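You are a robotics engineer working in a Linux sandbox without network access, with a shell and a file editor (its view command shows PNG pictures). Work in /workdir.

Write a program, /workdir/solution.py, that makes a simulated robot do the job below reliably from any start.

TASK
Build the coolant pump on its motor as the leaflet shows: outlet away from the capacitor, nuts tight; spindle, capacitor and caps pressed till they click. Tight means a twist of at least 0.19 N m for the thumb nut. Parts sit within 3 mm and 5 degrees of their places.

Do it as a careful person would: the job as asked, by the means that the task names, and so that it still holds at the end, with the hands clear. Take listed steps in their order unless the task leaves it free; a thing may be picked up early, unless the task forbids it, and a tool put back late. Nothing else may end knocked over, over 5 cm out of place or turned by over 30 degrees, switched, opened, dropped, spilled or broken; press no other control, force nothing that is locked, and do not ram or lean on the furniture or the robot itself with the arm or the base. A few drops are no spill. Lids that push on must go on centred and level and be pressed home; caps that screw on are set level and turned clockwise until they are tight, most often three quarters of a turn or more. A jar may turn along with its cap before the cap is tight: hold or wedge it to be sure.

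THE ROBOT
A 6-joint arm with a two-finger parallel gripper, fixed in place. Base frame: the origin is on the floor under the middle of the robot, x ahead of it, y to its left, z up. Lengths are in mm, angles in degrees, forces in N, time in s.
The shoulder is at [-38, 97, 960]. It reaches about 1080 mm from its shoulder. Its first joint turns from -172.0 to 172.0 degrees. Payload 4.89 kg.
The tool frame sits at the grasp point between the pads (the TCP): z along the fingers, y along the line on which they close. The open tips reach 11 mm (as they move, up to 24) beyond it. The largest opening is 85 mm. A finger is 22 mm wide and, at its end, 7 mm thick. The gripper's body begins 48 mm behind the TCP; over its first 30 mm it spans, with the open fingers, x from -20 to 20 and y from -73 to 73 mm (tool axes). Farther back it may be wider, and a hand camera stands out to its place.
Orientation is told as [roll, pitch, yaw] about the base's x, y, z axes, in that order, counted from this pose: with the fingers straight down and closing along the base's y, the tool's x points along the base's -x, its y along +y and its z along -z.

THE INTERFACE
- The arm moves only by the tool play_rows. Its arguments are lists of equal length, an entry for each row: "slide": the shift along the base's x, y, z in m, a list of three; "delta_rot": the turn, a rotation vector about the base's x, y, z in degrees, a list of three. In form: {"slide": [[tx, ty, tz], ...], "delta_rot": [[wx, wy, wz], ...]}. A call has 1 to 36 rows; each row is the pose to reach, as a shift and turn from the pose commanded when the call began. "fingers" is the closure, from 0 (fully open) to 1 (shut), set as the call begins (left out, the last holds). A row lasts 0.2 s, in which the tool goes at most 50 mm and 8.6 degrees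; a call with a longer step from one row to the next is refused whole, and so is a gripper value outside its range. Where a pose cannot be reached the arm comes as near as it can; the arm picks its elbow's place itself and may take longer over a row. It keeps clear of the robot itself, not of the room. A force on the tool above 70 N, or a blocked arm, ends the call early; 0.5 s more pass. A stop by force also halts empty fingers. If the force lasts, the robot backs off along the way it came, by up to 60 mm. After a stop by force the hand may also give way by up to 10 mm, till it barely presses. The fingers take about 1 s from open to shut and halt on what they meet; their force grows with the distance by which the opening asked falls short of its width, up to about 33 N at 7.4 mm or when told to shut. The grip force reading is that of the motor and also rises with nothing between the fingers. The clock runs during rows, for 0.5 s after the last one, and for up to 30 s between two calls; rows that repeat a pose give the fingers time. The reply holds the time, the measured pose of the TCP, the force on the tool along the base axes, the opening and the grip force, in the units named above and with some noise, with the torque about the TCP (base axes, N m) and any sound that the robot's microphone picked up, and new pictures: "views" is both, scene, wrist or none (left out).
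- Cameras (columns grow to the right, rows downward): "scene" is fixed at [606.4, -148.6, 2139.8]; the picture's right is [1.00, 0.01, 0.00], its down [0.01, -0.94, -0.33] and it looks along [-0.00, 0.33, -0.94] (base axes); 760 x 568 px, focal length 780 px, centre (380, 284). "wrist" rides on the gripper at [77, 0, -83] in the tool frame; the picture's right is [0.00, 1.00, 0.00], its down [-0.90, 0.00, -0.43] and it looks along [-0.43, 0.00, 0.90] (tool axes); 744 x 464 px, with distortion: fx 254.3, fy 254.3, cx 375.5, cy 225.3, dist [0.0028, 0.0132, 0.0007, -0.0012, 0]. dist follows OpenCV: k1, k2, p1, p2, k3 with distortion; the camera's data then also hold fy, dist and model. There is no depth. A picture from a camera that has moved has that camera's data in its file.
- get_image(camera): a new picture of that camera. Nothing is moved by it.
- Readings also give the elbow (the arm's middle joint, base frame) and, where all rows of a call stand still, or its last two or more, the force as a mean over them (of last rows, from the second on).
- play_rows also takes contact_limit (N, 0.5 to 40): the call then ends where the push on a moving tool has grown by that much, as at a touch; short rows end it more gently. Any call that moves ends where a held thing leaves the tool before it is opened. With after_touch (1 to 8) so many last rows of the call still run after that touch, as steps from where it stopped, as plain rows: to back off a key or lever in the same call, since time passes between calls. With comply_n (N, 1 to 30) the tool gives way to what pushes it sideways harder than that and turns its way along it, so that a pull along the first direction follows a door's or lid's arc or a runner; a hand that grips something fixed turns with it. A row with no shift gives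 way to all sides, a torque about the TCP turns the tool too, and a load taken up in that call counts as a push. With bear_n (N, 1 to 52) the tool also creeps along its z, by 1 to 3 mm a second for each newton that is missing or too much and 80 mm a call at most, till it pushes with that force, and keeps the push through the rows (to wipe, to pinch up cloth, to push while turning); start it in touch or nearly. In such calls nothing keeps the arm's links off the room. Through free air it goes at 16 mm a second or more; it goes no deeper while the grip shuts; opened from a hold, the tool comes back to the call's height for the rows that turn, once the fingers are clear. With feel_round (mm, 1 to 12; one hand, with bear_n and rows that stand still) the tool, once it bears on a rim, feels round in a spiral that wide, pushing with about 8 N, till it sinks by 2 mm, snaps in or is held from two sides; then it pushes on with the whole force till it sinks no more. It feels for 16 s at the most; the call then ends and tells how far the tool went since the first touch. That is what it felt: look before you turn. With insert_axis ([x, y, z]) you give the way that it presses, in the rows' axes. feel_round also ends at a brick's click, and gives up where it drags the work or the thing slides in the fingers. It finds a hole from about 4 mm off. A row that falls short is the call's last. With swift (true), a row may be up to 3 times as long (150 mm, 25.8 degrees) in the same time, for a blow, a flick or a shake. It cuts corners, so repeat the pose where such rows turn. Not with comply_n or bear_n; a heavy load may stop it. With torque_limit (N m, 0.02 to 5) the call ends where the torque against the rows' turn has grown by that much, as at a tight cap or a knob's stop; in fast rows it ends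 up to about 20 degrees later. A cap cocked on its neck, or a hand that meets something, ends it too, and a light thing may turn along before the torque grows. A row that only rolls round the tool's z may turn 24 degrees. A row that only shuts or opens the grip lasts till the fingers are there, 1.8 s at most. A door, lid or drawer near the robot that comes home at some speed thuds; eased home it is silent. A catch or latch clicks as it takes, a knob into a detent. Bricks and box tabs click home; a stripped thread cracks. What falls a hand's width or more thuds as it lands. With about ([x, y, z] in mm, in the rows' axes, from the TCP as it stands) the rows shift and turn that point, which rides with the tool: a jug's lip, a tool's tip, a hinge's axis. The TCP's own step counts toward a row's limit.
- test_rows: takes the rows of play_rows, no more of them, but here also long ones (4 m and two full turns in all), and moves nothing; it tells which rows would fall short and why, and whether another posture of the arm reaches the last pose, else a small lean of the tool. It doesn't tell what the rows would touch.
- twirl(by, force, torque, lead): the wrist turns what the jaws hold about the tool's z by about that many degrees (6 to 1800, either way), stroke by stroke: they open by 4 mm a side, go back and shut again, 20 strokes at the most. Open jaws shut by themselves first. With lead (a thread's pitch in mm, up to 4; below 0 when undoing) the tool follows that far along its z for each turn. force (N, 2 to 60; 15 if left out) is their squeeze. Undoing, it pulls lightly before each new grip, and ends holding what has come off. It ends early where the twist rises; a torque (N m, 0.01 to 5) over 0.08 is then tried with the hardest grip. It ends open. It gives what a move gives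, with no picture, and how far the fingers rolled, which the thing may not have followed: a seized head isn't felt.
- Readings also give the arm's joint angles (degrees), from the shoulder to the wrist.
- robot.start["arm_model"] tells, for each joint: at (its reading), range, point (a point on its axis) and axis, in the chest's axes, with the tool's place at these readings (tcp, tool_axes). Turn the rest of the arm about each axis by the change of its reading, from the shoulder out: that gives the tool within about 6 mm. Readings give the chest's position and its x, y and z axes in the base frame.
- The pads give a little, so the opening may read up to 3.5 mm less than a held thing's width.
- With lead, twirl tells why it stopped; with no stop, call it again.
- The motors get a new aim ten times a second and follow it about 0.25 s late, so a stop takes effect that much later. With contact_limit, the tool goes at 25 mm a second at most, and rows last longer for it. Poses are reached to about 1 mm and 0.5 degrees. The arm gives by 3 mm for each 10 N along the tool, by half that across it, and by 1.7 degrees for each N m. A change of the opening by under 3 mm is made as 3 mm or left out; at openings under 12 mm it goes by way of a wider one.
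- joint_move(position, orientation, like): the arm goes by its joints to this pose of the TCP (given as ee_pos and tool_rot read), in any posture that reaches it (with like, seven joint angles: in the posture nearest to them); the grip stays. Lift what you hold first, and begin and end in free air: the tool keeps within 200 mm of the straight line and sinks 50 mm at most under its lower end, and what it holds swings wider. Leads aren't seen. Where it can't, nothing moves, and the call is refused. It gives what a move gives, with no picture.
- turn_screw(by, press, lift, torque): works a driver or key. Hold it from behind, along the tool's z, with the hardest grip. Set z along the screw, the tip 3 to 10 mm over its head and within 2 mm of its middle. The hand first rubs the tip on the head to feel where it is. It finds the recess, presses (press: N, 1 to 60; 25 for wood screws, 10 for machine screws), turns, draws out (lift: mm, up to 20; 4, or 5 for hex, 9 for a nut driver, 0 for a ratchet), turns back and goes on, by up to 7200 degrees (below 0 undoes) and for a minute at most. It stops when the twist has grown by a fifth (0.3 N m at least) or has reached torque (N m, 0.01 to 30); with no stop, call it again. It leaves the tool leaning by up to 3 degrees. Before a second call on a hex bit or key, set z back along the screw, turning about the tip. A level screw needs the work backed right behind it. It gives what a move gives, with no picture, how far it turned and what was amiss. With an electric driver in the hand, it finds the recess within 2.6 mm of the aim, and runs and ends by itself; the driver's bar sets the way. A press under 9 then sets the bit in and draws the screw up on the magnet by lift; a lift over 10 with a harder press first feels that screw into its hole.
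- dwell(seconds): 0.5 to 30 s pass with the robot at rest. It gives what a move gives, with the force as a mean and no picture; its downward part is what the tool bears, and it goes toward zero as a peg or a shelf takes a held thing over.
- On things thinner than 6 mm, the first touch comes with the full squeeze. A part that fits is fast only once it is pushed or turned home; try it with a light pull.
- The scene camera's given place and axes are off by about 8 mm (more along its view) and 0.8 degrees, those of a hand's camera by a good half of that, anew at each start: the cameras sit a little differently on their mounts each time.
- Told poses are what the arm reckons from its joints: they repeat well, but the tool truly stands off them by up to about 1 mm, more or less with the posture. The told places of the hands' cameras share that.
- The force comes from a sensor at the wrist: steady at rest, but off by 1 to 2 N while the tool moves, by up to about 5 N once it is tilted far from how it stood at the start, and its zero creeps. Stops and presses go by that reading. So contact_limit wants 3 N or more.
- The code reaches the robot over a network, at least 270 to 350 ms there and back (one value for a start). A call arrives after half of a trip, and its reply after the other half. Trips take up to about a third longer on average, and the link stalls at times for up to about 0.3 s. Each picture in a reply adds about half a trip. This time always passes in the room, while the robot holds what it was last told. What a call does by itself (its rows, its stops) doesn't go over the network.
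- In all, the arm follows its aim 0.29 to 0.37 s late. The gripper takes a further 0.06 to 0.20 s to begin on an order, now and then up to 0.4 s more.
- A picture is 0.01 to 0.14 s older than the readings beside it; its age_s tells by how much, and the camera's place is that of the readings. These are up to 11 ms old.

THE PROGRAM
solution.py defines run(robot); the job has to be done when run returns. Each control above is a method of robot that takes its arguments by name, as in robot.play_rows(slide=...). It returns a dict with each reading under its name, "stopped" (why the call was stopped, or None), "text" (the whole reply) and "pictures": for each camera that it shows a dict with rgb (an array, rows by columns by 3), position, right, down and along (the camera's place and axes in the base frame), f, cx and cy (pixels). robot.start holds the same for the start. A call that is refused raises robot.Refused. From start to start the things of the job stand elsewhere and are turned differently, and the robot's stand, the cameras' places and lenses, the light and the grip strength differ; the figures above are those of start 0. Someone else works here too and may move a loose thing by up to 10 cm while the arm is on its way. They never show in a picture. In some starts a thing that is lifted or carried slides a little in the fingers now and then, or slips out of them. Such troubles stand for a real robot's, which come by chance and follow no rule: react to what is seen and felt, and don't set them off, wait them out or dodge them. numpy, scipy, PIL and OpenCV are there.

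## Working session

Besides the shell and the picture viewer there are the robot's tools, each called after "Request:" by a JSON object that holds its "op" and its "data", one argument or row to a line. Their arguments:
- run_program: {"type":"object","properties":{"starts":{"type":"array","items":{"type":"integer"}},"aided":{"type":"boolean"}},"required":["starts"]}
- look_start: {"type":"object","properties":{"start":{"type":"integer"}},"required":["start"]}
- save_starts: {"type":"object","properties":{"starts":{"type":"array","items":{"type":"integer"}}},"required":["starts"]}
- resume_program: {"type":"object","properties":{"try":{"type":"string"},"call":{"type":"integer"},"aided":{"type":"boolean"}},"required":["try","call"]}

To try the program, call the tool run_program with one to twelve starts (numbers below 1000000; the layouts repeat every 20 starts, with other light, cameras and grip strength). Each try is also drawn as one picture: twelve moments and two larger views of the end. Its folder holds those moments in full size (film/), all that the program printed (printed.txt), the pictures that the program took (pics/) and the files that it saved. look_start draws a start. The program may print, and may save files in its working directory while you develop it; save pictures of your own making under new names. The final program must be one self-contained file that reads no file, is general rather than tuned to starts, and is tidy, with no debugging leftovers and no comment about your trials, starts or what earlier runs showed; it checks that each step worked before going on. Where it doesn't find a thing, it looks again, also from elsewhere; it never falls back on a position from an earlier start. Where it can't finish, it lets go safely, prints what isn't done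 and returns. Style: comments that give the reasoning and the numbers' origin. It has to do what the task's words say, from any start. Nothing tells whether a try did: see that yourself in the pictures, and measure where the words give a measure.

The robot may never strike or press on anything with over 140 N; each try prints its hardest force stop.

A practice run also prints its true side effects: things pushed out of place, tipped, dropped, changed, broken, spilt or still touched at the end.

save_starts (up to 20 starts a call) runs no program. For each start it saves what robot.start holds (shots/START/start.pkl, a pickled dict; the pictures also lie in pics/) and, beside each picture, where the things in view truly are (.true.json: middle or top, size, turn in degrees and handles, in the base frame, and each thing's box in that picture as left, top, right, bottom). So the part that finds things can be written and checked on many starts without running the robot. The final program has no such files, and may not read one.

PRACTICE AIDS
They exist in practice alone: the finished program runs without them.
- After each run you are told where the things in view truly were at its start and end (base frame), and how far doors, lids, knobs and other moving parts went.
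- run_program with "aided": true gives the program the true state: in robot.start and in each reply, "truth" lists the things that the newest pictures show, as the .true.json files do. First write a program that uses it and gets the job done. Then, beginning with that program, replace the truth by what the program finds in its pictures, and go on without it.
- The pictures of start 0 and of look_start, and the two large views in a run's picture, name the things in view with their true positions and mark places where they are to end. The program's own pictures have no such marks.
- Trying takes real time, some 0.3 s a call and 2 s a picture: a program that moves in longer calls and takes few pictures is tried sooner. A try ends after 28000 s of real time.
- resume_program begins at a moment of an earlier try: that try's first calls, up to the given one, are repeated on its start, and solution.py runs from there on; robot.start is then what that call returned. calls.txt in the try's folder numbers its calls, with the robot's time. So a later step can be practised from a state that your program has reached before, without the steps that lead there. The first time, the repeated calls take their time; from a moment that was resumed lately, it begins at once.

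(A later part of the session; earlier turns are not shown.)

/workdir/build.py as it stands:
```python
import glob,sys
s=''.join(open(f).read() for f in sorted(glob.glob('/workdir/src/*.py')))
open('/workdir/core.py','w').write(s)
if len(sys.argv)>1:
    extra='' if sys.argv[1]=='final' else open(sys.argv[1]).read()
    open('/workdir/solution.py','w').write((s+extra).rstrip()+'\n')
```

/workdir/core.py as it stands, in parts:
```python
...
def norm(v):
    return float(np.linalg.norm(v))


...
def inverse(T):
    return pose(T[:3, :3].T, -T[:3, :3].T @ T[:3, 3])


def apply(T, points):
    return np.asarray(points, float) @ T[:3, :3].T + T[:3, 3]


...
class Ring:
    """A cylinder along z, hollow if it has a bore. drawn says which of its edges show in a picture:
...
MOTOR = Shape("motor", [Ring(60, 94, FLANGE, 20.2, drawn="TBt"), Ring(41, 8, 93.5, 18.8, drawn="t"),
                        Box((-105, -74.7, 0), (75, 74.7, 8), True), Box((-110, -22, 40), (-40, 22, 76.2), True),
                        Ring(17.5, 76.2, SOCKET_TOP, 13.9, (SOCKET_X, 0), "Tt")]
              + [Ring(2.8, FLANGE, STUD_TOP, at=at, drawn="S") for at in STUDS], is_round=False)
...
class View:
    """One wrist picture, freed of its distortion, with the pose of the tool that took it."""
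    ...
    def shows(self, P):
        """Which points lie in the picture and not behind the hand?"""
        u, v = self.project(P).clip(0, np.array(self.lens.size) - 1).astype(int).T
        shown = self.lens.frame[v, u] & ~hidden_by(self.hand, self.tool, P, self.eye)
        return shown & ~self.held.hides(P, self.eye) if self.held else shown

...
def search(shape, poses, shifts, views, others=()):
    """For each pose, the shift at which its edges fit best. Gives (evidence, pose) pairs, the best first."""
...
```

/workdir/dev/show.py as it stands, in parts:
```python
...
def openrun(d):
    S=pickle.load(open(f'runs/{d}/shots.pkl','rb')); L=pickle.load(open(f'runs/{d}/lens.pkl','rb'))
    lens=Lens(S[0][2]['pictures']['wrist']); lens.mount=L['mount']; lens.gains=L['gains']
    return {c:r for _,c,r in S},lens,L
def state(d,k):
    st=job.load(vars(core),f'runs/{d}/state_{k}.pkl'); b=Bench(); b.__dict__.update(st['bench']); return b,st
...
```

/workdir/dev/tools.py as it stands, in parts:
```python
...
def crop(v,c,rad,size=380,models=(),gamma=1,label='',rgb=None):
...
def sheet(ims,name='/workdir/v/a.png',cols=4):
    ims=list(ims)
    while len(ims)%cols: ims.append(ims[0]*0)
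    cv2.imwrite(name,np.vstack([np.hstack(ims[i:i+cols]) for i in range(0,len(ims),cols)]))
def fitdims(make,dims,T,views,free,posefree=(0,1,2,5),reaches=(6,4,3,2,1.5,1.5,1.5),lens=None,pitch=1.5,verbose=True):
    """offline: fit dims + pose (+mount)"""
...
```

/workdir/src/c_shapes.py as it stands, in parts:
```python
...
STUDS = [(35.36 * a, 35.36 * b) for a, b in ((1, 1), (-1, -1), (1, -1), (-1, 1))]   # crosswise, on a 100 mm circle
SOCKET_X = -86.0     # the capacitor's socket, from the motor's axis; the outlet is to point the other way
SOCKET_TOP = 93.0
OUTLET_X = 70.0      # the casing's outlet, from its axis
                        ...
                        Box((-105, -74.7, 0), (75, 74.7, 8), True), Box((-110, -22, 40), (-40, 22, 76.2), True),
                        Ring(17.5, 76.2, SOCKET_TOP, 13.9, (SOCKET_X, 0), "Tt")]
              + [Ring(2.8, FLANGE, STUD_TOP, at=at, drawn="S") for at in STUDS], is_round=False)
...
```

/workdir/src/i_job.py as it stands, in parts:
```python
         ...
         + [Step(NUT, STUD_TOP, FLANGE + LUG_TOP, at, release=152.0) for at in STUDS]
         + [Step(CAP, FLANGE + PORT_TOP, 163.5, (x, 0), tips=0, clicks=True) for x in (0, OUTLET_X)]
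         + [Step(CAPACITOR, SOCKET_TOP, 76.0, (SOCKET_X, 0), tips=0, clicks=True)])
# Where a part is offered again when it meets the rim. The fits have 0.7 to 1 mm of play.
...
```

View /workdir/start0/pics/000_scene.png

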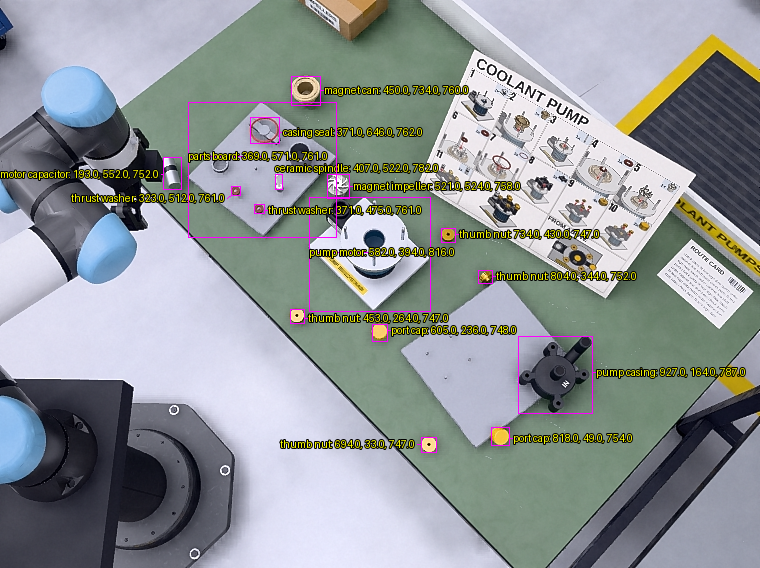

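```bash
cd /workdir && cat runs/026_start0/log.txt | cut -c1-150 | awk -F'[][ ]' '$2<482' | grep -v "pump d" | tail -150
```

```text
[167 604] lower False 143.75 [-0.2  0.5 -1.7] off [0.6 0. ] 0
[168 610] lower False 103.85 [-1.6 -1.4  7.7] off [ 0.2 -0.2] 0
[172 620] locate [ 0.1  0.  -0.5] 0.28 0.62 0.63
[176 637] press touch 104.66
[177 642] bear 25  [-5.2 -2.3 23.4] 0.00 1
[179 645] pressed 25 104.66 0.00 0
[183 653] locate [ 0.   0.2 -1.1] 0.20 0.62 0.72
[183 653] == state 7 call 183 real 717
[187 674] inspect thumb nut -> thumb nut at [733.8 430.  747.4] err [-0.2 -0.   0.4] lean 0/0 sh 0.74 ev 155
[194 701] hold d [-0.3  0.1  0.1] [ 0.   0.1 -0. ] sh 0.65 w 24.80 at [733.6 429.8 791.8] err [ 0.6 -0.2 -0.2] lean 0/0
[194 701] picked tilt -0.00 slant 0.00 width 24.80
[195 705] hold d [-0.3  0.1  0.2] [ 0.   0.2 -0. ] sh 0.63 w 24.80 at [643.  382.3 944.4] err [-0.   0.3 -0.6] lean 0/0
[196 709] hold d [-0.3  0.1  0.2] [ 0.   0.2 -0. ] sh 0.64 w 24.80 at [642.8 382.5 910.4] err [-0.2  0.5 -0.6] lean 0/0
[198 713] lower True 150.05 [ 1.6 -0.6 -1.9] off [ 0.3 -0.2] 0
[199 780] twirl  1070.00 148.05 [-0.11, -0.06, 0.0]
[200 844] twirl  900.00 145.65 [-0.06, -0.02, -0.01]
[201 879] twirl the twist at the wrist rose to the torque asked for 201.00 145.05 [-0.06, -0.12, 0.0]
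[205 888] locate [0.4 0.  0.1] 0.19 0.67 0.95
[205 888] == state 8 call 205 real 1212
[209 910] inspect thumb nut -> thumb nut at [453.1 264.4 747.6] err [0.1 0.4 0.6] lean 0/0 sh 0.73 ev 150
[215 927] hold d [-0.3  0.1  0.2] [ 0.   0.3 -0. ] sh 0.65 w 24.80 at [453.5 264.3 792.1] err [0.5 0.3 0.1] lean 0/0
[215 927] picked tilt -0.00 slant 0.00 width 24.80
[216 932] hold d [-0.2  0.1  0.1] [ 0.   0.2 -0. ] sh 0.59 w 24.80 at [543.2 383.5 944.7] err [ 0.2  0.5 -0.3] lean 0/1
[217 935] hold d [-0.2  0.1 -0. ] [0. 0. 0.] sh 0.66 w 24.80 at [543.3 383.3 910.3] err [0.3 0.3 0.3] lean 0/1
[219 940] lower True 150.50 [-1.1 -0.7 -1.8] off [ 0.2 -0.7] 0
[220 1006] twirl  1060.00 148.50 [-0.01, -0.21, 0.03]
[221 1070] twirl  900.00 146.80 [-0.06, -0.09, 0.02]
[222 1105] twirl the twist at the wrist rose to the torque asked for 207.00 147.11 [0.0, -0.2, 0.01]
[226 1113] locate [ 0.4 -0.2  0.1] 0.43 0.68 0.98
[226 1113] == state 9 call 226 real 1563
[230 1135] inspect thumb nut -> thumb nut at [804.5 344.3 751.9] err [ 0.5  0.3 -0.1] lean 90/90 sh 0.61 ev 115
[237 1168] hold d [-0.6  0.1  0.2] [ 0.  -0.2  0.2] sh 0.65 w 24.10 at [804.6 344.1 796.6] err [ 0.6  0.1 -0.4] lean 90/90
[237 1168] picked tilt -20.31 slant 70.00 width 24.10
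[240 1187] hold d [-0.2  0.1 -0.1] [-0.   0.5  0. ] sh 0.78 w 24.10 at [475.9 260.  819.3] err [-0.1 -0.  -0.7] lean 12/12
[245 1200] set down tilt 58.00 at [476.4 259.8 748.3] err [  0.4  -0.2 -71.7] lean 12/12
[250 1227] inspect thumb nut -> thumb nut at [474.8 262.3 747.4] err [-0.2  0.3  0.4] lean 0/0 sh 0.72 ev 149
[256 1244] hold d [-0.1  0.1  0.2] [ 0.   0.1 -0. ] sh 0.64 w 24.50 at [474.7 262.3 792.3] err [0.7 0.3 0.3] lean 0/0
[256 1244] picked tilt -0.00 slant 0.00 width 24.50
[257 1248] hold d [-0.   0.   0.1] [ 0.   0.1 -0. ] sh 0.64 w 24.50 at [592.9 332.2 945.1] err [-0.1  0.2  0.1] lean 0/0
[258 1252] hold d [-0.   0.2  0.1] [-0.   0.1  0. ] sh 0.67 w 24.50 at [593.  332.3 910.4] err [0.  0.3 0.4] lean 0/0
[260 1256] lower False 150.79 [-1.1 -0.5 -1. ] off [ 0.2 -0.5] 0
[260 1256] lower False 150.79 [-1.1 -0.5 -1. ] off [ 0.2 -0.5] 0
[261 1322] twirl  1060.00 147.69 [0.06, -0.16, 0.02]
[262 1386] twirl  900.00 145.79 [-0.05, -0.13, 0.03]
[263 1421] twirl the twist at the wrist rose to the torque asked for 201.00 145.39 [0.06, -0.16, 0.03]
[267 1430] locate [ 0.3 -0.2  0.3] 0.32 0.66 0.98
[267 1430] == state 10 call 267 real 1976
[271 1452] inspect thumb nut -> thumb nut at [694.5  33.2 747.3] err [0.5 0.2 0.3] lean 0/0 sh 0.72 ev 146
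[277 1470] hold d [-0.2  0.2  0.1] [0.  0.1 0. ] sh 0.60 w 24.80 at [695.3  33.3 791.9] err [ 0.3  0.3 -0.1] lean 0/0
[277 1470] picked tilt -0.00 slant 0.00 width 24.80
[278 1476] hold d [-0.2  0.1  0.2] [0. 0. 0.] sh 0.63 w 24.80 at [593.6 432.9 945. ] err [0.6 0.9 0. ] lean 0/0
[279 1479] hold d [-0.1  0.1  0.2] [ 0.   0.1 -0. ] sh 0.63 w 24.80 at [592.9 432.  910.5] err [-0.1  1.  -0.5] lean 0/0
[281 1484] lower False 150.48 [-1.2 -0.1 -0.6] off [0.5 0.2] 0
[281 1484] lower False 150.48 [-1.2 -0.1 -0.6] off [0.5 0.2] 0
[282 1549] twirl  1060.00 146.58 [0.09, -0.06, 0.02]
[283 1613] twirl  900.00 144.29 [0.09, -0.14, 0.04]
[284 1649] twirl the twist at the wrist rose to the torque asked for 227.00 143.77 [0.02, -0.09, 0.02]
[288 1658] locate [-0.1 -0.2 -0.2] 1.27 0.73 0.94
[288 1658] == state 11 call 288 real 2364
[292 1680] inspect port cap -> port cap at [605.2 236.8 747.3] err [ 0.2  0.8 -0.7] lean 0/0 sh 0.76 ev 171
[299 1709] hold d [-0.3 -0.   0.3] [ 0. -0.  0.] sh 0.45 w 28.00 at [605.2 236.4 791.3] err [ 0.2  0.4 -0.7] lean 0/0
[299 1709] picked tilt 0.00 slant 0.00 width 28.00
[300 1713] hold d [-0.2  0.1  0.3] [ 0.   0.1 -0. ] sh 0.56 w 28.00 at [593.2 382.2 964.5] err [ 0.2  0.2 -0.5] lean 0/0
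[301 1715] hold d [-0.3  0.1  0.3] [ 0. -0.  0.] sh 0.62 w 28.00 at [592.9 382.3 934.7] err [-0.1  0.3 -1.3] lean 0/0
[303 1721] lower False 167.62 [-0.9 -0.4 -0.9] off [-0.1  0. ] 0
[304 1724] lower True 165.72 [-1.1 -0.2  0. ] off [0.  0.3] 0
[308 1732] locate [-0.1  0.1  2.9] 0.76 0.80 1.00
[312 1743] press touch 166.46
[313 1747] bear 25  [-4.6  0.2 22.4] 0.00 2
[315 1751] pressed 25 165.26 0.00 1
[319 1759] locate [-0.4  0.3  1.5] 0.87 0.79 1.00
[319 1759] == state 12 call 319 real 2480
[323 1782] inspect port cap -> port cap at [818.4  49.8 753.7] err [ 0.4  0.8 -0.3] lean 32/33 sh 0.66 ev 117
[332 1814] hold d [-0.6  0.   0.2] [ 0.   0.1 -0. ] sh 0.40 w 27.60 at [819.   50.4 797.9] err [ 0.   0.4 -1.1] lean 32/33
[332 1814] picked tilt 32.22 slant 0.00 width 27.60
[333 1822] hold d [-0.7  0.1  0.2] [ 0.   0.2 -0. ] sh 0.44 w 27.60 at [642.  332.9 964.7] err [-0.   0.9 -1.3] lean 0/1
[334 1824] hold d [-0.7  0.1  0.2] [ 0.   0.3 -0. ] sh 0.46 w 27.60 at [642.1 333.4 934.8] err [ 0.1  0.4 -1.2] lean 0/1
[338 1833] lower False 167.18 [-0.9 -0.6 -0.8] off [0.2 0.5] 0
[339 1835] lower True 165.69 [-3.8 -1.3 13.7] off [0.5 0.9] 0
[343 1844] locate [-0.2  0.3  2.6] 1.02 0.74 1.00
[347 1855] press touch 166.56
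[348 1860] bear 25  [-4.5 -2.  22.6] 0.00 3
[350 1863] pressed 25 165.36 0.00 1
[354 1871] locate [-0.3  0.2  1.1] 0.46 0.73 1.00
[354 1871] == state 13 call 354 real 2592
[358 1894] inspect capacitor -> capacitor at [192.7 552.4 751.9] err [-0.3  0.4 -0.1] lean 90/90 sh 0.62 ev 186
[365 1922] hold d [0.3 0.2 0.2] [-0.  -0.1  0.3] sh 0.61 w 24.50 at [192.9 552.2 796.2] err [-0.1 -0.8 -0.8] lean 90/90
[365 1922] picked tilt 44.83 slant -45.00 width 24.50
[367 1933] hold d [0.3 0.1 0.3] [ 0.  -0.1  0. ] sh 0.62 w 24.50 at [532.9 443.5 966.4] err [ 0.9  0.5 -0.6] lean 1/1
[369 1940] hold d [0.3 0.1 0.3] [-0.  -0.1  0.1] sh 0.63 w 24.50 at [532.4 443.6 871.2] err [ 0.4  0.6 -0.8] lean 1/1
[372 1948] lower False 86.36 [-2.3  2.3  3.6] off [-1.7 -0.2] 0
[373 1950] lower True 80.01 [-3.5  0.4 17.7] off [-1.9 -0.2] 1
[377 1961] locate [-4.2 -0.   3.2] 0.39 0.69 0.99
[381 1975] press touch 80.67
[382 1980] bear 25  [-6.1 -1.8 23.2] 0.00 4
[384 1983] pressed 25 80.67 0.00 0
[385 1987] bear 38  [-10.6  -3.6  34.3] 0.00 4
[387 1991] pressed 38 80.56 0.00 0
[388 1996] bear 52  [-12.3  -5.5  45.5] 0.00 4
[390 1999] pressed 52 80.56 0.00 0
[391 2004] bear 52  [-12.1  -6.5  45.3] 0.00 4
[393 2008] pressed 52 80.56 0.00 0
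[397 2016] locate [-4.1 -0.2  3.8] 0.32 0.66 0.99
[401 2027] press touch 80.46
[402 2032] bear 25  [-5.7 -2.7 23. ] 0.00 4
[404 2035] pressed 25 80.46 0.00 0
[405 2040] bear 38  [-7.5 -4.1 34. ] 0.00 4
[407 2044] pressed 38 80.46 0.00 0
[408 2048] bear 52  [-9.9 -7.  45.4] 0.00 4
[410 2052] pressed 52 80.46 0.00 0
[411 2056] bear 52  [-9.9 -6.9 45.5] 0.00 4
[413 2060] pressed 52 80.46 0.00 0
[417 2069] locate [-3.6 -0.1  3.5] 0.64 0.66 0.99
[421 2080] press touch 80.36
[422 2085] bear 25  [-5.9 -2.8 23. ] 0.00 4
[424 2088] pressed 25 80.36 0.00 0
[425 2093] bear 38  [-8.  -4.1 34.3] 0.00 4
[427 2096] pressed 38 80.36 0.00 0
[428 2101] bear 52  [-9.9 -5.2 45.4] 0.00 4
[430 2105] pressed 52 80.36 0.00 0
[431 2109] bear 52  [-10.1  -5.1  45.4] 0.00 4
[433 2113] pressed 52 80.36 0.00 0
[437 2122] locate [-3.6  0.1  3.4] 0.47 0.63 1.00
[441 2133] press touch 80.56
[442 2138] bear 25  [-5.2 -2.8 23.1] 0.00 4
[444 2141] pressed 25 80.56 0.00 0
[445 2146] bear 38  [-7.1 -4.  34. ] 0.00 4
[447 2149] pressed 38 80.56 0.00 0
[448 2154] bear 52  [-9.1 -5.3 45.4] 0.00 4
[450 2158] pressed 52 80.56 0.00 0
[451 2162] bear 52  [-9.2 -5.3 45.4] 0.00 4
[453 2166] pressed 52 80.56 0.00 0
[457 2175] locate [-3.7  0.1  3.2] 0.41 0.65 0.99
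[461 2186] press touch 80.56
[462 2191] bear 25  [-5.3 -2.5 23.2] 0.00 4
[464 2194] pressed 25 80.56 0.00 0
[465 2199] bear 38  [-7.3 -3.7 34.2] 0.00 4
[467 2202] pressed 38 80.56 0.00 0
[468 2207] bear 52  [-9.1 -4.8 45.4] 0.00 4
[470 2210] pressed 52 80.56 0.00 0
[471 2215] bear 52  [-9.1 -4.9 45.5] 0.00 4
[473 2219] pressed 52 80.56 0.00 0
[477 2227] locate [-3.7  0.4  3.3] 0.29 0.63 0.98
[481 2239] press touch 80.56
  File "/workdir/dev/job.py", line 87, in drive
    rec.tag=str(k); f.do(g['STEPS'][k]); checkpoint(k+1)
                    ~~~~^^^^^^^^^^^^^^^
  File "solution.py", line 1745, in do
    raise Trouble(f"the {step.shape.name} does not come into its place")
```

```bash
cd /workdir && python3 build.py && cat > t0.py <<'E'
from dev.show import *
R,lens,L=openrun('026_start0')
b,st=state('026_start0',13)
P=b.pump.pose
for c in (367,369,376,377,654,655):
    if c in R:
        for t in R[c]['truth']:
            if t['name'] in('motor capacitor','pump motor','port cap','pump casing','thumb nut') and (c==655 or t['name']=='motor capacitor'):
                print(c,t['name'],t['centre'],apply(inverse(P),t['centre']),t.get('size'),t.get('tilt'))
ims=[]
cs=[c for c in R if c<40]
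for c in cs:
    v=View(R[c],lens); p=apply(P,(-88,0,88))
    if v.shows(p[None])[0] and norm(v.eye-p)<260:
        ims.append(crop(v,p,45,models=[(MOTOR.solids,P)],label=c))
sheet(ims[:8])
E
python3 t0.py; tail -40 runs/026_start7/log.txt | cut -c1-160
```

```text
367 motor capacitor [532.0, 443.0, 967.0] [-86.01  -1.22 227.1 ] [25.0, 25.0, 58.0] 1
369 motor capacitor [532.0, 443.0, 872.0] [-86.01  -1.22 132.1 ] [25.0, 25.0, 58.0] 1
376 motor capacitor [530.0, 446.0, 849.0] [-89.55  -0.54 109.1 ] [25.0, 25.0, 58.0] 0
377 motor capacitor [530.0, 446.0, 849.0] [-89.55  -0.54 109.1 ] [25.0, 25.0, 58.0] 0
[467 2292] lower True 94.69 [ 4.4 -0.3  3.3] off [ 0.4 -0.7] 0
[471 2300] lower True 94.50 [ 4.3 -0.1  3.4] off [-1.   2.2] 0
[474 2307] lower True 94.65 [4.5 0.2 3.3] off [-2.   0.1] 0
[478 2315] lower True 94.43 [ 4.4 -0.1  3.4] off [-1.8 -0.8] 0
[482 2323] lower True 94.67 [ 4.5 -0.4  3.1] off [ 0.  -1.7] 0
[484 2328] lower True 94.53 [ 4.4 -0.2  2.6] off [ 1.3 -0.3] 0
[486 2333] lower True 94.57 [ 4.1 -0.7  2.6] off [1.6 0.9] 0
[486 2333] insert TROUBLE the capacitor does not go in
[493 2367] survey [('capaci', 1057, 488)]
[493 2367] recovered
[494 2380] hold d [-0.3 -0.   0.1] [ 0.   0.1 -0.3] sh 0.64 w 24.50 at [475.8 607.8 966.9] err [-0.2 -0.2 -0.1] lean 1/0
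[494 2380] pump d [0.1 0.5 0. ] 0.16 sh 0.57
[496 2387] hold d [-0.3 -0.   0.1] [ 0.   0.1 -0.3] sh 0.60 w 24.50 at [475.7 608.  871.1] err [-0.3  0.   0.1] lean 1/0
[496 2387] pump d [ 1.5 -0.4  0. ] -0.36 sh 0.51
[499 2394] lower True 94.51 [ 4.4 -0.2  3.2] off [-0.7  0.4] 0
[501 2399] lower True 94.60 [4.4 0.1 3.3] off [0.2 0.2] 0
[505 2407] lower True 94.58 [4.6 0.  2.3] off [-1.2 -0.1] 0
[509 2415] lower True 94.61 [4.2 0.  2.6] off [-0.9  0.7] 0
[512 2422] lower True 94.75 [ 4.2 -0.4  3. ] off [ 0.2 -1. ] 0
[514 2427] lower True 94.47 [ 4.2 -0.2  3.4] off [0.3 1.8] 0
[516 2432] lower True 94.51 [ 4.5 -0.5  3.6] off [-1.6  1. ] 0
[518 2437] lower True 94.67 [ 4.5 -0.4  3.1] off [-1.3 -0.6] 0
[520 2442] lower True 94.76 [ 4.6 -0.2  3.1] off [-0.3 -1.6] 0
[522 2447] lower True 94.40 [4.3 0.  2.9] off [ 0.9 -1.2] 0
[524 2452] lower True 94.58 [ 4.7 -0.4  3.2] off [1.1 0.6] 0
[524 2452] insert TROUBLE the capacitor does not go in
[524 2452] Traceback (most recent call last):
  File "/workdir/dev/job.py", line 87, in drive
    rec.tag=str(k); f.do(g['STEPS'][k]); checkpoint(k+1)
                    ~~~~^^^^^^^^^^^^^^^
  File "solution.py", line 1729, in do
    self.insert(step)
    ~~~~~~~~~~~^^^^^^
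  File "/workdir/dev/job.py", line 47, in w
    try: r=fn(*a,**k)
           ~~^^^^^^^^
  File "solution.py", line 1622, in insert
    raise Trouble(f"the {step.shape.name} does not go in")
<run_path>.Trouble: the capacitor does not go in
```

View /workdir/v/a.png

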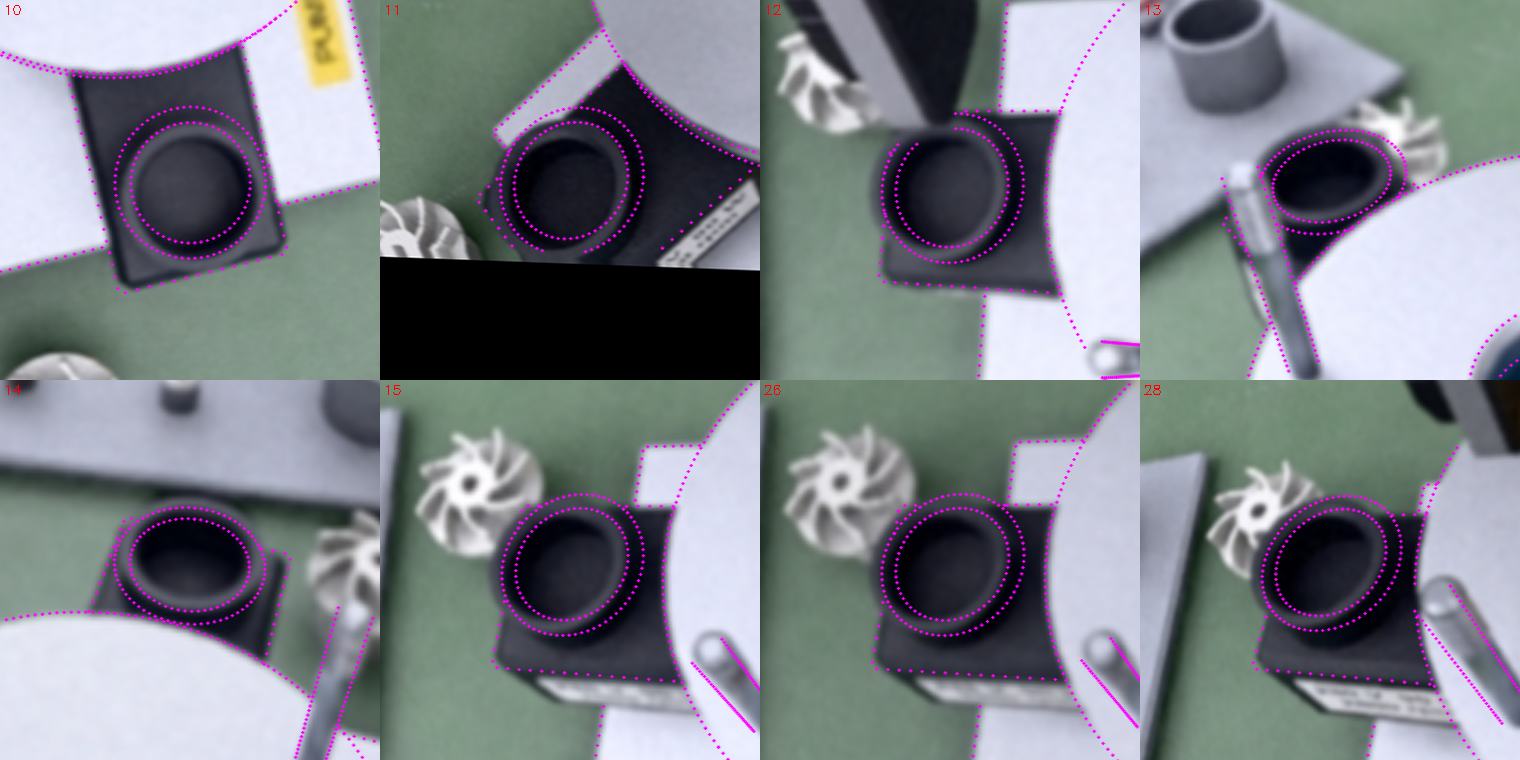

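```bash
cd /workdir && cat > t0.py <<'E'
from dev.show import *
for d in ('026_start0','026_start7','026_start8','026_start1'):
    R,lens,L=openrun(d)
    b,st=state(d,0); P=b.pump.pose
    V=[View(R[c],lens) for c in R if c<=st['n']]
    p=apply(P,(-90,0,90))
    V=[v for v in V if v.shows(p[None])[0] and norm(v.eye-p)<260]
    def make(m): return [Ring(m['ro'],76,m['top'],m['ri'],(m['x'],m['y']),'Tt'),Ring(60,94,104,20.2,drawn='')]
    dm,_=fitdims(make,dict(ro=16.5,ri=13.2,top=94,x=-90,y=0),P,V,['ro','ri','top','x','y'],posefree=(),reaches=(3,2,1.5,1.5,1.5))
ims=[crop(v,p,30,models=[(make(dm),P)]) for v in V]
sheet(ims[:8])
E
python3 t0.py
```

```text
{'ro': 17.05, 'ri': 14.02, 'top': 93.54, 'x': -90.04, 'y': 0.04} [593.85 382.39 739.9 ] -45.06 0.0 [(0.16, 0.66), (0.26, 0.72), (0.35, 0.63), (0.17, 0.76), (0.31, 0.61), (0.26, 0.75), (0.13, 0.65)]
{'ro': 16.97, 'ri': 14.15, 'top': 93.77, 'x': -90.15, 'y': -0.06} [536.17 546.13 739.67] -45.7 0.0 [(0.39, 0.6), (0.45, 0.49), (0.26, 0.78), (0.18, 0.68), (0.24, 0.82), (0.23, 0.71)]
{'ro': 17.04, 'ri': 14.16, 'top': 93.69, 'x': -90.12, 'y': 0.0} [572.43 464.5  739.63] 46.67 0.0 [(0.29, 0.73), (0.19, 0.74), (0.16, 0.73), (0.16, 0.81), (0.19, 0.84), (0.27, 0.83), (0.16, 0.78)]
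{'ro': 17.05, 'ri': 14.07, 'top': 93.66, 'x': -90.08, 'y': -0.03} [528.01 447.38 740.19] 53.61 0.0 [(0.16, 0.78), (0.3, 0.72), (0.2, 0.73), (0.17, 0.79), (0.22, 0.79), (0.27, 0.74), (0.15, 0.77)]
```

View /workdir/v/a.png

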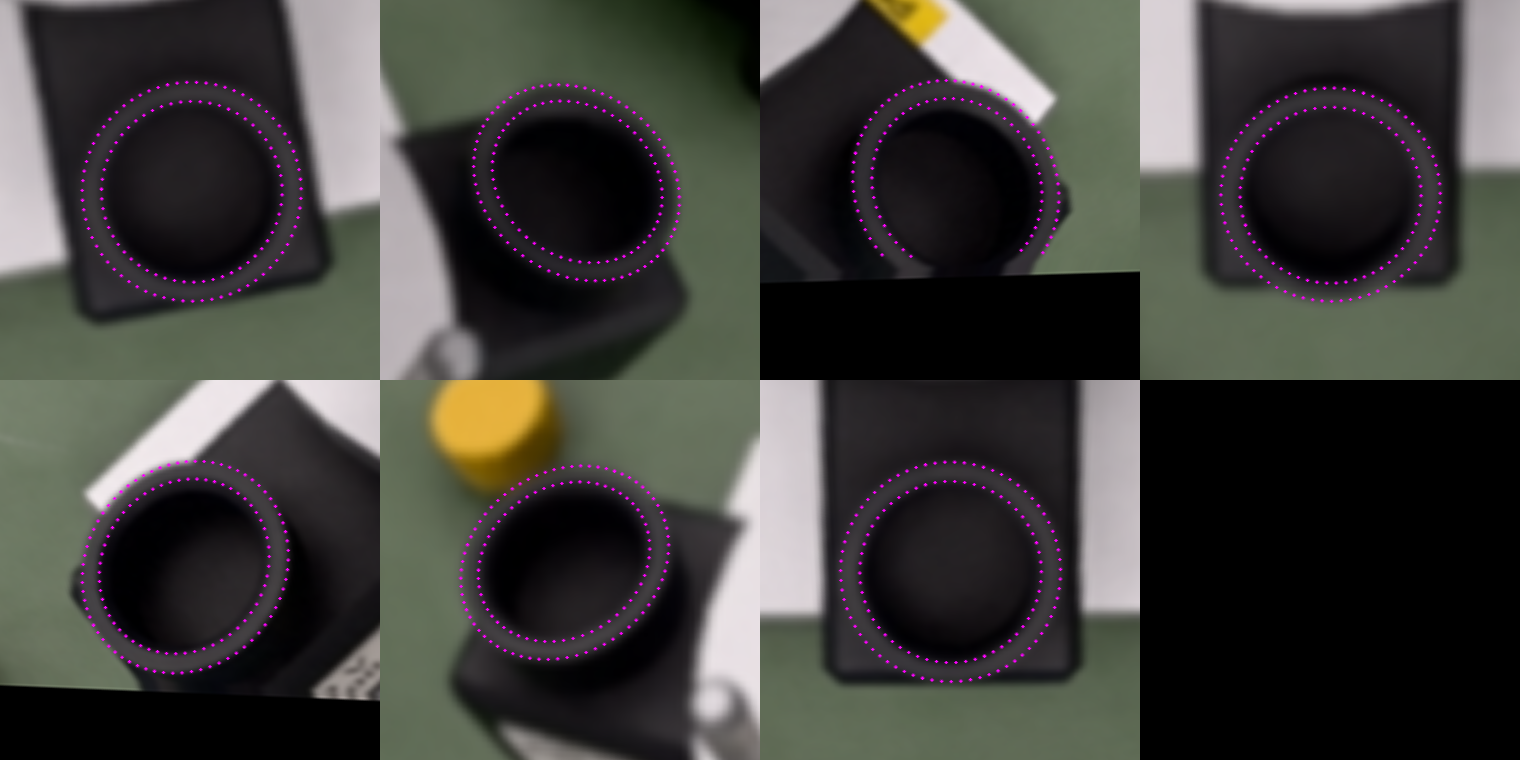

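```bash
cd /workdir && sed -i 's/SOCKET_X = -86.0 /SOCKET_X = -90.0 /; s/SOCKET_TOP = 93.0/SOCKET_TOP = 94.0/; s/Ring(17.5, 76.2, SOCKET_TOP, 13.9, /Ring(17, 76.2, SOCKET_TOP, 14, /' src/c_shapes.py && sed -i 's/Step(CAPACITOR, SOCKET_TOP, 76.0/Step(CAPACITOR, SOCKET_TOP, 80.0/; s/FLANGE + PORT_TOP, 163.5/FLANGE + PORT_TOP, 165.0/' src/i_job.py; echo == 14; cut -c1-190 runs/026_start14/log.txt | grep -v "pump d" | awk -F'[][ ]' '$2>140 || $2==""' | head -90; cat runs/026_start14/printed.txt
```

```text
== 14
[144 523] hold d [0.7 0.4 0.3] [ 0.  -0.3  0. ] sh 0.81 w 5.60 at [176.7 595.  805.5] err [-0.3  0.  -0.5] lean 0/0
[144 523] picked tilt -0.00 slant 0.00 width 5.60
[145 531] hold d [0.6 0.3 0.3] [ 0.  -0.2  0. ] sh 0.75 w 5.60 at [377.8 348.2 915.6] err [-0.2  0.2 -0.4] lean 0/0
[147 535] hold d [0.7 0.4 0.3] [ 0.  -0.3  0. ] sh 0.79 w 5.60 at [377.5 347.9 885.5] err [-0.5  0.9 -0.5] lean 0/0
[149 540] lower False 128.76 [-0.4 -0.2  0.3] off [0.  0.1] 0
[150 542] lower False 126.56 [-0.3 -0.3  0.1] off [ 0.1 -0.1] 0
[155 552] locate [ 0.7 -0.2  1.7] 1.82 0.67 0.98
[155 552] == state 6 call 155 real 556
[158 562] inspect casing -> casing at [680.3 136.5 786.7] err [-0.7 -0.5 -0.3] lean 0/0 sh 0.71 ev 1478
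[166 586] hold d [-0.5  0.1 -0. ] [0.  0.1 0.3] sh 0.65 w 20.60 at [680.4 136.8 831.6] err [ 0.4  0.8 -0.4] lean 0/0
[166 586] picked tilt 0.00 slant 0.00 width 20.60
[167 588] insert TROUBLE the part slipped out of the fingers
[181 634] survey [('someth', 1039, 305), ('someth', 336, 903), ('casing', 704, 131), ('port c', 276, 924), ('port c', 277, 973), ('port c', 510, 244), ('port c', 643, 337), ('capaci', 57, 56
[181 634] recovered
[183 665] locate [-0.7 -0.3  6.4] 0.77 0.17 0.00
[186 676] inspect casing -> casing at [687.8 127.4 787. ] err [-0.2  0.4 -0. ] lean 0/0 sh 0.69 ev 1363
[193 697] hold d [-0.2  0.1  0.2] [0.  0.1 0. ] sh 0.63 w 20.60 at [687.9 128.1 831.3] err [-0.1  0.1 -0.7] lean 0/0
[193 697] picked tilt 0.00 slant 0.00 width 20.60
[194 699] insert TROUBLE the part slipped out of the fingers
[208 743] survey [('someth', 1039, 307), ('someth', 338, 889), ('casing', 708, 132), ('capaci', 288, 908), ('port c', 510, 244), ('port c', 643, 337), ('capaci', 58, 568), ('thumb ', 296, 22
[208 743] recovered
[210 778] locate [ 0.3 -0.6  7.2] 1.38 0.17 0.00
[213 788] inspect casing -> casing at [691.6 128.4 786.6] err [-0.4 -0.6 -0.4] lean 0/0 sh 0.69 ev 1341
[221 812] hold d [-0.4  0.   0. ] [0.  0.2 0.2] sh 0.68 w 20.60 at [692.  128.7 831.4] err [-0.   0.7 -0.6] lean 0/0
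[221 812] picked tilt 0.00 slant 0.00 width 20.60
[222 817] hold d [-0.4  0.   0. ] [0.  0.2 0.2] sh 0.66 w 20.60 at [360.6 347.4 968.7] err [-0.4  0.4 -0.3] lean 0/0
[223 819] hold d [-0.4  0.   0. ] [0.  0.1 0.2] sh 0.66 w 20.60 at [360.2 348.  939. ] err [ 0.2  0.  -0. ] lean 0/0
[225 825] lower False 143.54 [-0.1 -0.5 -0.9] off [-0.3 -0.1] 0
[226 831] lower True 104.14 [-1.  -1.3 12.5] off [-1.   0.3] 0
[230 840] locate [-0.1  0.1 -0.3] 0.24 0.68 0.88
[234 855] press touch 104.71
[235 860] bear 25  [-4.1 -2.8 23.4] 0.00 1
[237 863] pressed 25 104.71 0.00 0
[241 871] locate [-0.1  0.2 -0.3] 0.25 0.70 0.92
[241 871] == state 7 call 241 real 900
[245 891] inspect thumb nut -> thumb nut at [298.1 220.6 747.5] err [ 0.1 -0.4  0.5] lean 0/0 sh 0.77 ev 171
[248 908] pick TROUBLE the thumb nut has been moved
[250 916] survey TROUBLE there is no clear way for the arm
[250 916] recover TROUBLE there is no clear way for the arm
[250 916] on.py", line 1744, in do
    self.recover(step)
    ~~~~~~~~~~~~^^^^^^
  File "/workdir/dev/job.py", line 47, in w
    try: r=fn(*a,**k)
           ~~^^^^^^^^
  File "solution.py", line 1721, in recover
    self.survey()
    ~~~~~~~~~~~^^
  File "/workdir/dev/job.py", line 47, in w
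    try: r=fn(*a,**k)
           ~~^^^^^^^^
  File "solution.py", line 1251, in survey
    views = self.tour(radii)
  File "solution.py", line 1224, in tour
    views.append(self.look(stations.pop(min(useful, key=lambda k: norm(stations[k] - self.arm.aim)))))
                 ~~~~~~~~~^^^^^^^^^^^^^^^^^^^^^^^^^^^^^^^^^^^^^^^^^^^^^^^^^^^^^^^^^^^^^^^^^^^^^^^^^^^
  File "solution.py", line 1211, in look
    self.goto(T, views="wrist")
    ~~~~~~~~~^^^^^^^^^^^^^^^^^^
  File "solution.py", line 1192, in goto
    raise Trouble("there is no clear way for the arm")
<run_path>.Trouble: there is no clear way for the arm

casing: the part slipped out of the fingers
casing: the part slipped out of the fingers
thumb nut: the thumb nut has been moved
step 7 Trouble('there is no clear way for the arm')
t 915.9 real 926 in calls 702 pics 134
```

```bash
cd /workdir && ls runs/026_start14 | head -30; sed -n '165,169p;193,196p;246,252p' runs/026_start14/calls.txt | cut -c1-260; grep -h "hold d" runs/026_start*/log.txt | awk '{print}' | python3 -c "
import sys,re
for l in sys.stdin:
    m=re.findall(r'\[([^\]]*)\]',l)
    e=[float(x) for x in m[4].split()] if len(m)>4 else [0]
    le=re.search(r'lean (\d+)/(\d+)',l)
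    if max(map(abs,e))>1.6 or (le and abs(int(le[1])-int(le[2]))>2): print(l.strip()[:170])
"
```

```text
calls.txt
film
film.png
lens.pkl
log.txt
pics
printed.txt
shots.pkl
solution.py
state_0.pkl
state_1.pkl
state_2.pkl
state_3.pkl
state_4.pkl
state_5.pkl
state_6.pkl
state_7.pkl
165 582.4 s play_rows
166 585.6 s play_rows
167 588.2 s play_rows
168 590.1 s play_rows
169 591.6 s play_rows
193 697.2 s play_rows
194 699.0 s play_rows
195 700.9 s play_rows
196 702.4 s play_rows
246 896.5 s play_rows
247 900.5 s play_rows
248 907.7 s play_rows
249 909.6 s play_rows
250 915.9 s play_rows
[160 574] hold d [-0.3 -0.1  0.1] [ 0.  -0.2  0.1] sh 0.50 w 20.80 at [482.7 211.4 832. ] err [34.7 -5.6  5. ] lean 10/10
[161 579] hold d [-0.2 -0.1  0.1] [ 0.  -0.2  0.1] sh 0.53 w 20.80 at [538.4 461.3 969.4] err [21.4 28.3 -0.6] lean 0/0
[162 581] hold d [-0.2 -0.1  0.1] [ 0.  -0.2  0.1] sh 0.53 w 20.80 at [538.3 461.4 939. ] err [20.3 28.4 -1. ] lean 0/0
[299 1682] hold d [-1.   0.1 -0.1] [-0.   0.4  0.1] sh 0.61 w 27.30 at [671.4 -72.3 798.7] err [-0.6 -0.3 -0.3] lean 92/89
[302 1700] hold d [-1.2 -0.  -0.1] [ 0.   0.1 -0.1] sh 0.73 w 27.30 at [672.  -72.7 820.5] err [-0.   0.3  0.5] lean 12/168
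[341 1865] hold d [-0.7  0.  -0.1] [-0.  -0.3  0.1] sh 0.64 w 27.60 at [672.1 -72.4 820.5] err [0.1 0.6 0.5] lean 11/169
[427 2198] hold d [-0.3 -0.1  0. ] [-0.  -0.2 -0.3] sh 0.63 w 27.90 at [664.7 -72.  820.8] err [ 0.7 -0.   0.8] lean 12/169
[465 2362] hold d [-0.7  0.  -0.1] [-0.  -0.1 -0.5] sh 0.64 w 27.60 at [664.6 -72.  820.9] err [ 0.6 -0.   0.9] lean 12/169
[503 2526] hold d [-0.6 -0.  -0.1] [-0.  -0.  -0.4] sh 0.70 w 27.30 at [663.9 -72.4 821.1] err [-0.1 -0.4  1.1] lean 12/169
[555 2750] hold d [-0.7  0.  -0. ] [-0.  -0.2 -0.1] sh 0.61 w 27.60 at [664.6 -72.4 820.5] err [ 0.6 -0.4  0.5] lean 12/169
[597 2920] hold d [-0.5  0.   0. ] [ 0.  -0.2 -0.2] sh 0.60 w 27.90 at [664.4 -71.9 820.9] err [ 0.4  0.1 -0.1] lean 12/169
[650 3144] hold d [-0.1  0.2  0.1] [-0.  -0.5 -0.2] sh 0.65 w 27.90 at [668.3 -67.8 820.4] err [0.3 0.2 0.4] lean 11/169
[689 3309] hold d [-0.8  0.  -0.1] [-0.  -0.3  0.1] sh 0.65 w 27.60 at [668.2 -68.2 821. ] err [0.2 0.8 0. ] lean 12/169
[727 3473] hold d [-0.7  0.  -0.1] [-0.  -0.3 -0.3] sh 0.60 w 27.60 at [667.9 -68.2 820.7] err [-0.1 -0.2  0.7] lean 12/169
[779 3699] hold d [-0.7  0.  -0. ] [-0.  -0.1 -0.4] sh 0.71 w 27.30 at [664.7 -68.5 820.5] err [-0.3  0.5  0.5] lean 12/168
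[819 3865] hold d [-0.6  0.1 -0.1] [-0.  -0.3 -0.5] sh 0.67 w 27.60 at [663.9 -67.4 820.9] err [0.9 0.6 0.9] lean 12/169
[89 364] hold d [ 0.1 -0.1  0.2] [-0.  -0.4 -0.3] sh 0.49 w 41.20 at [214.7 544.6 803.6] err [-0.3 -0.4  0.6] lean 72/76
[159 605] hold d [-0.4  0.2  0.1] [ 0. -0.  0.] sh 0.77 w 5.70 at [367.9 657.7 805.3] err [-0.1 -0.3 -1.7] lean 0/1
[226 828] hold d [-0.6  0.  -0.3] [-0.  -0.7 -0. ] sh 0.69 w 23.90 at [653.8 361.9 792.1] err [-0.2 -0.1 -0.9] lean 3/0
[227 836] hold d [-0.8  0.  -0.2] [-0.  -0.4 -0. ] sh 0.65 w 23.90 at [570.4 515.1 945. ] err [ 0.4  0.1 -0. ] lean 0/3
[228 839] hold d [-0.8  0.1 -0.2] [-0.  -0.5 -0. ] sh 0.64 w 23.90 at [570.7 514.4 909.9] err [-0.3  0.4 -0.1] lean 0/3
[272 1305] hold d [-0.6  0.1 -0.3] [ 0.  -0.3  0. ] sh 0.49 w 24.40 at [806.6 396.4 792.5] err [-0.4 -0.6 -0.5] lean 7/0
[273 1313] hold d [-0.6 -0.  -0.2] [ 0.  -0.3 -0. ] sh 0.45 w 24.40 at [622.2 465.8 944.8] err [ 0.2 -0.2 -0.2] lean 0/7
[274 1316] hold d [-0.5  0.  -0.2] [ 0.  -0.3  0. ] sh 0.41 w 24.40 at [622.  466.2 910.1] err [-0.   0.2  0.1] lean 0/7
```

```bash
cd /workdir && for s in 8 9 12; do echo == $s; cut -c1-200 runs/026_start$s/log.txt | grep -v "pump d" | tail -32 | grep -v '^ '; done; echo == 4;  cut -c1-200 runs/026_start4/log.txt | grep -v "pump d" | grep -v '^ ' | tail -32
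```

```text
== 8
[427 2226] inspect TROUBLE there is no clear way for the arm
[438 2269] survey [('someth', 1143, 340), ('someth', 444, 968), ('someth', 551, 981)]
[438 2269] recovered
[447 2310] survey [('someth', 1143, 340), ('someth', 443, 968), ('someth', 551, 981)]
[451 2346] inspect something -> None
[453 2367] inspect TROUBLE there is no clear way for the arm
[464 2410] survey [('someth', 1143, 340), ('someth', 441, 968), ('someth', 551, 982)]
[464 2410] recovered
[473 2451] survey [('someth', 1143, 340), ('someth', 442, 970), ('someth', 552, 983)]
[476 2482] inspect something -> None
[478 2504] inspect TROUBLE there is no clear way for the arm
[478 2504] ep.shape, part)
<run_path>.Trouble: there is no clear way for the arm

== 9
[161 743] recovered
[169 793] survey [('thrust', 258, 601), ('seal', 310, 733), ('someth', 415, 1087), ('someth', 1109, 449), ('casing', 724, 410), ('port c', 518, 318), ('capaci', 272, 829), ('port c', 722, 157), ('thum
[172 821] inspect casing -> casing at [734.4 396.4 785.5] err [ 0.4  0.4 -1.5] lean 0/0 sh 0.64 ev 1078
[176 848] inspect capacitor -> capacitor at [272.2 829.7 751.8] err [ 0.2  0.7 -0.2] lean 88/90 sh 0.63 ev 205
[178 872] inspect TROUBLE there is no clear way for the arm
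[189 915] survey [('thrust', 257, 601), ('seal', 310, 733), ('someth', 414, 1085), ('someth', 1108, 449), ('casing', 724, 410), ('port c', 517, 318), ('capaci', 272, 829), ('port c', 722, 157), ('thum
[189 915] recovered
[197 961] survey [('thrust', 258, 601), ('seal', 310, 733), ('someth', 414, 1085), ('someth', 1111, 449), ('casing', 724, 410), ('port c', 517, 318), ('port c', 722, 157), ('capaci', 272, 829), ('thum
[200 988] inspect casing -> casing at [734.5 396.3 785.6] err [ 0.5  0.3 -1.4] lean 0/0 sh 0.64 ev 1069
[204 1014] inspect capacitor -> capacitor at [272.2 829.8 751.7] err [ 0.2  0.8 -0.3] lean 89/90 sh 0.62 ev 203
[206 1036] inspect TROUBLE there is no clear way for the arm
[206 1036] ep.shape, part)
<run_path>.Trouble: there is no clear way for the arm

== 12
[10 36] elf.play(rows, **options, **({} if poses else last or {})):
Refused: row 14 steps farther than a row can; nothing moved

== 4
[32 160] lower False 98.40 [ 0.1 -0.   0.2] off [-0.   0.1] 0
[33 164] lower False 73.30 [ 0.  -0.3  2.6] off [ 0.5 -0.2] 0
[37 172] locate [ 0.1  0.6 -0.7] 0.78 0.54 0.97
[37 172] == state 1 call 37 real 207
[41 189] inspect spindle -> spindle at [294.5 527.1 782.1] err [0.5 0.1 0.1] lean 0/0 sh 0.59 ev 81
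[47 210] hold d [0.2 0.  0. ] [-0.  0.  0.] sh 0.44 w 6.10 at [294.7 527.4 827.2] err [-0.3 -0.6  0.2] lean 0/0
[47 210] picked tilt 0.00 slant 0.00 width 6.10
[48 214] hold d [0.3 0.  0.1] [-0.  0.  0.] sh 0.36 w 6.10 at [451.5 456.9 940.8] err [-0.5 -0.1 -0.2] lean 0/0
[49 219] hold d [ 0.  -0.   0.1] [-0.  -0.2 -0. ] sh 0.57 w 6.10 at [451.8 457.2 861.6] err [-0.2  0.2 -0.4] lean 0/0
[53 228] lower False 77.93 [-0.9 -0.5 10.4] off [-0.7 -0.4] 1
[54 230] lower False 77.83 [-1.6 -0.7 15. ] off [-0.4 -0.4] 1
[58 240] locate [-0.2  0.   0.5] 0.20 0.67 0.75
[58 240] == state 2 call 58 real 259
[62 260] inspect thrust washer -> thrust washer at [249.3 488.  761.2] err [0.3 0.  0.2] lean 0/0 sh 0.71 ev 102
[68 277] hold d [-0.4 -0.   0.1] [-0.   0.2 -0. ] sh 0.58 w 17.50 at [249.5 488.1 805.9] err [ 0.5  0.1 -0.1] lean 0/0
[68 277] picked tilt 0.00 slant 0.00 width 17.50
[69 282] hold d [-0.4  0.   0.1] [-0.   0.1 -0. ] sh 0.57 w 17.50 at [451.7 456.2 915.8] err [ 0.7  0.2 -0.2] lean 0/0
[71 285] hold d [-0.4  0.1  0.1] [ 0.   0.2 -0. ] sh 0.55 w 17.50 at [451.7 456.4 885.3] err [ 0.7  0.4 -0.7] lean 0/0
[73 291] lower False 128.58 [0.1 0.  0.5] off [-0.3 -0.5] 0
[74 294] lower False 115.38 [0.  0.1 0.3] off [-0.5 -0.4] 0
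[78 302] locate [-0.6 -0.2  1. ] 0.22 0.34 0.77
[82 323] inspect thrust washer -> thrust washer at [210.  533.4 761.2] err [-0.   0.4  0.2] lean 0/0 sh 0.73 ev 113
[88 339] hold d [-0.1 -0.   0.1] [-0.   0.2  0. ] sh 0.60 w 17.10 at [210.2 533.5 805.9] err [ 0.2  0.5 -0.1] lean 0/0
[88 339] picked tilt 0.00 slant 0.00 width 17.10
[89 344] hold d [-0.   0.   0.1] [-0.   0.2  0. ] sh 0.58 w 17.10 at [451.5 456.4 915.9] err [ 0.5  0.4 -0.1] lean 0/0
[91 348] hold d [-0.1  0.   0.2] [ 0.   0.3 -0. ] sh 0.59 w 17.10 at [451.5 456.5 885.5] err [ 0.5  0.5 -0.5] lean 0/0
[93 353] lower False 128.63 [-0.1 -0.4  0.6] off [-0.2  0. ] 0
[94 356] lower False 114.63 [0.  0.  0.5] off [ 0.1 -0.1] 0
[98 364] locate [ 0.  -0.4  4.4] 0.71 0.46 0.79
[98 364] Traceback (most recent call last):
RuntimeError: not in place
```

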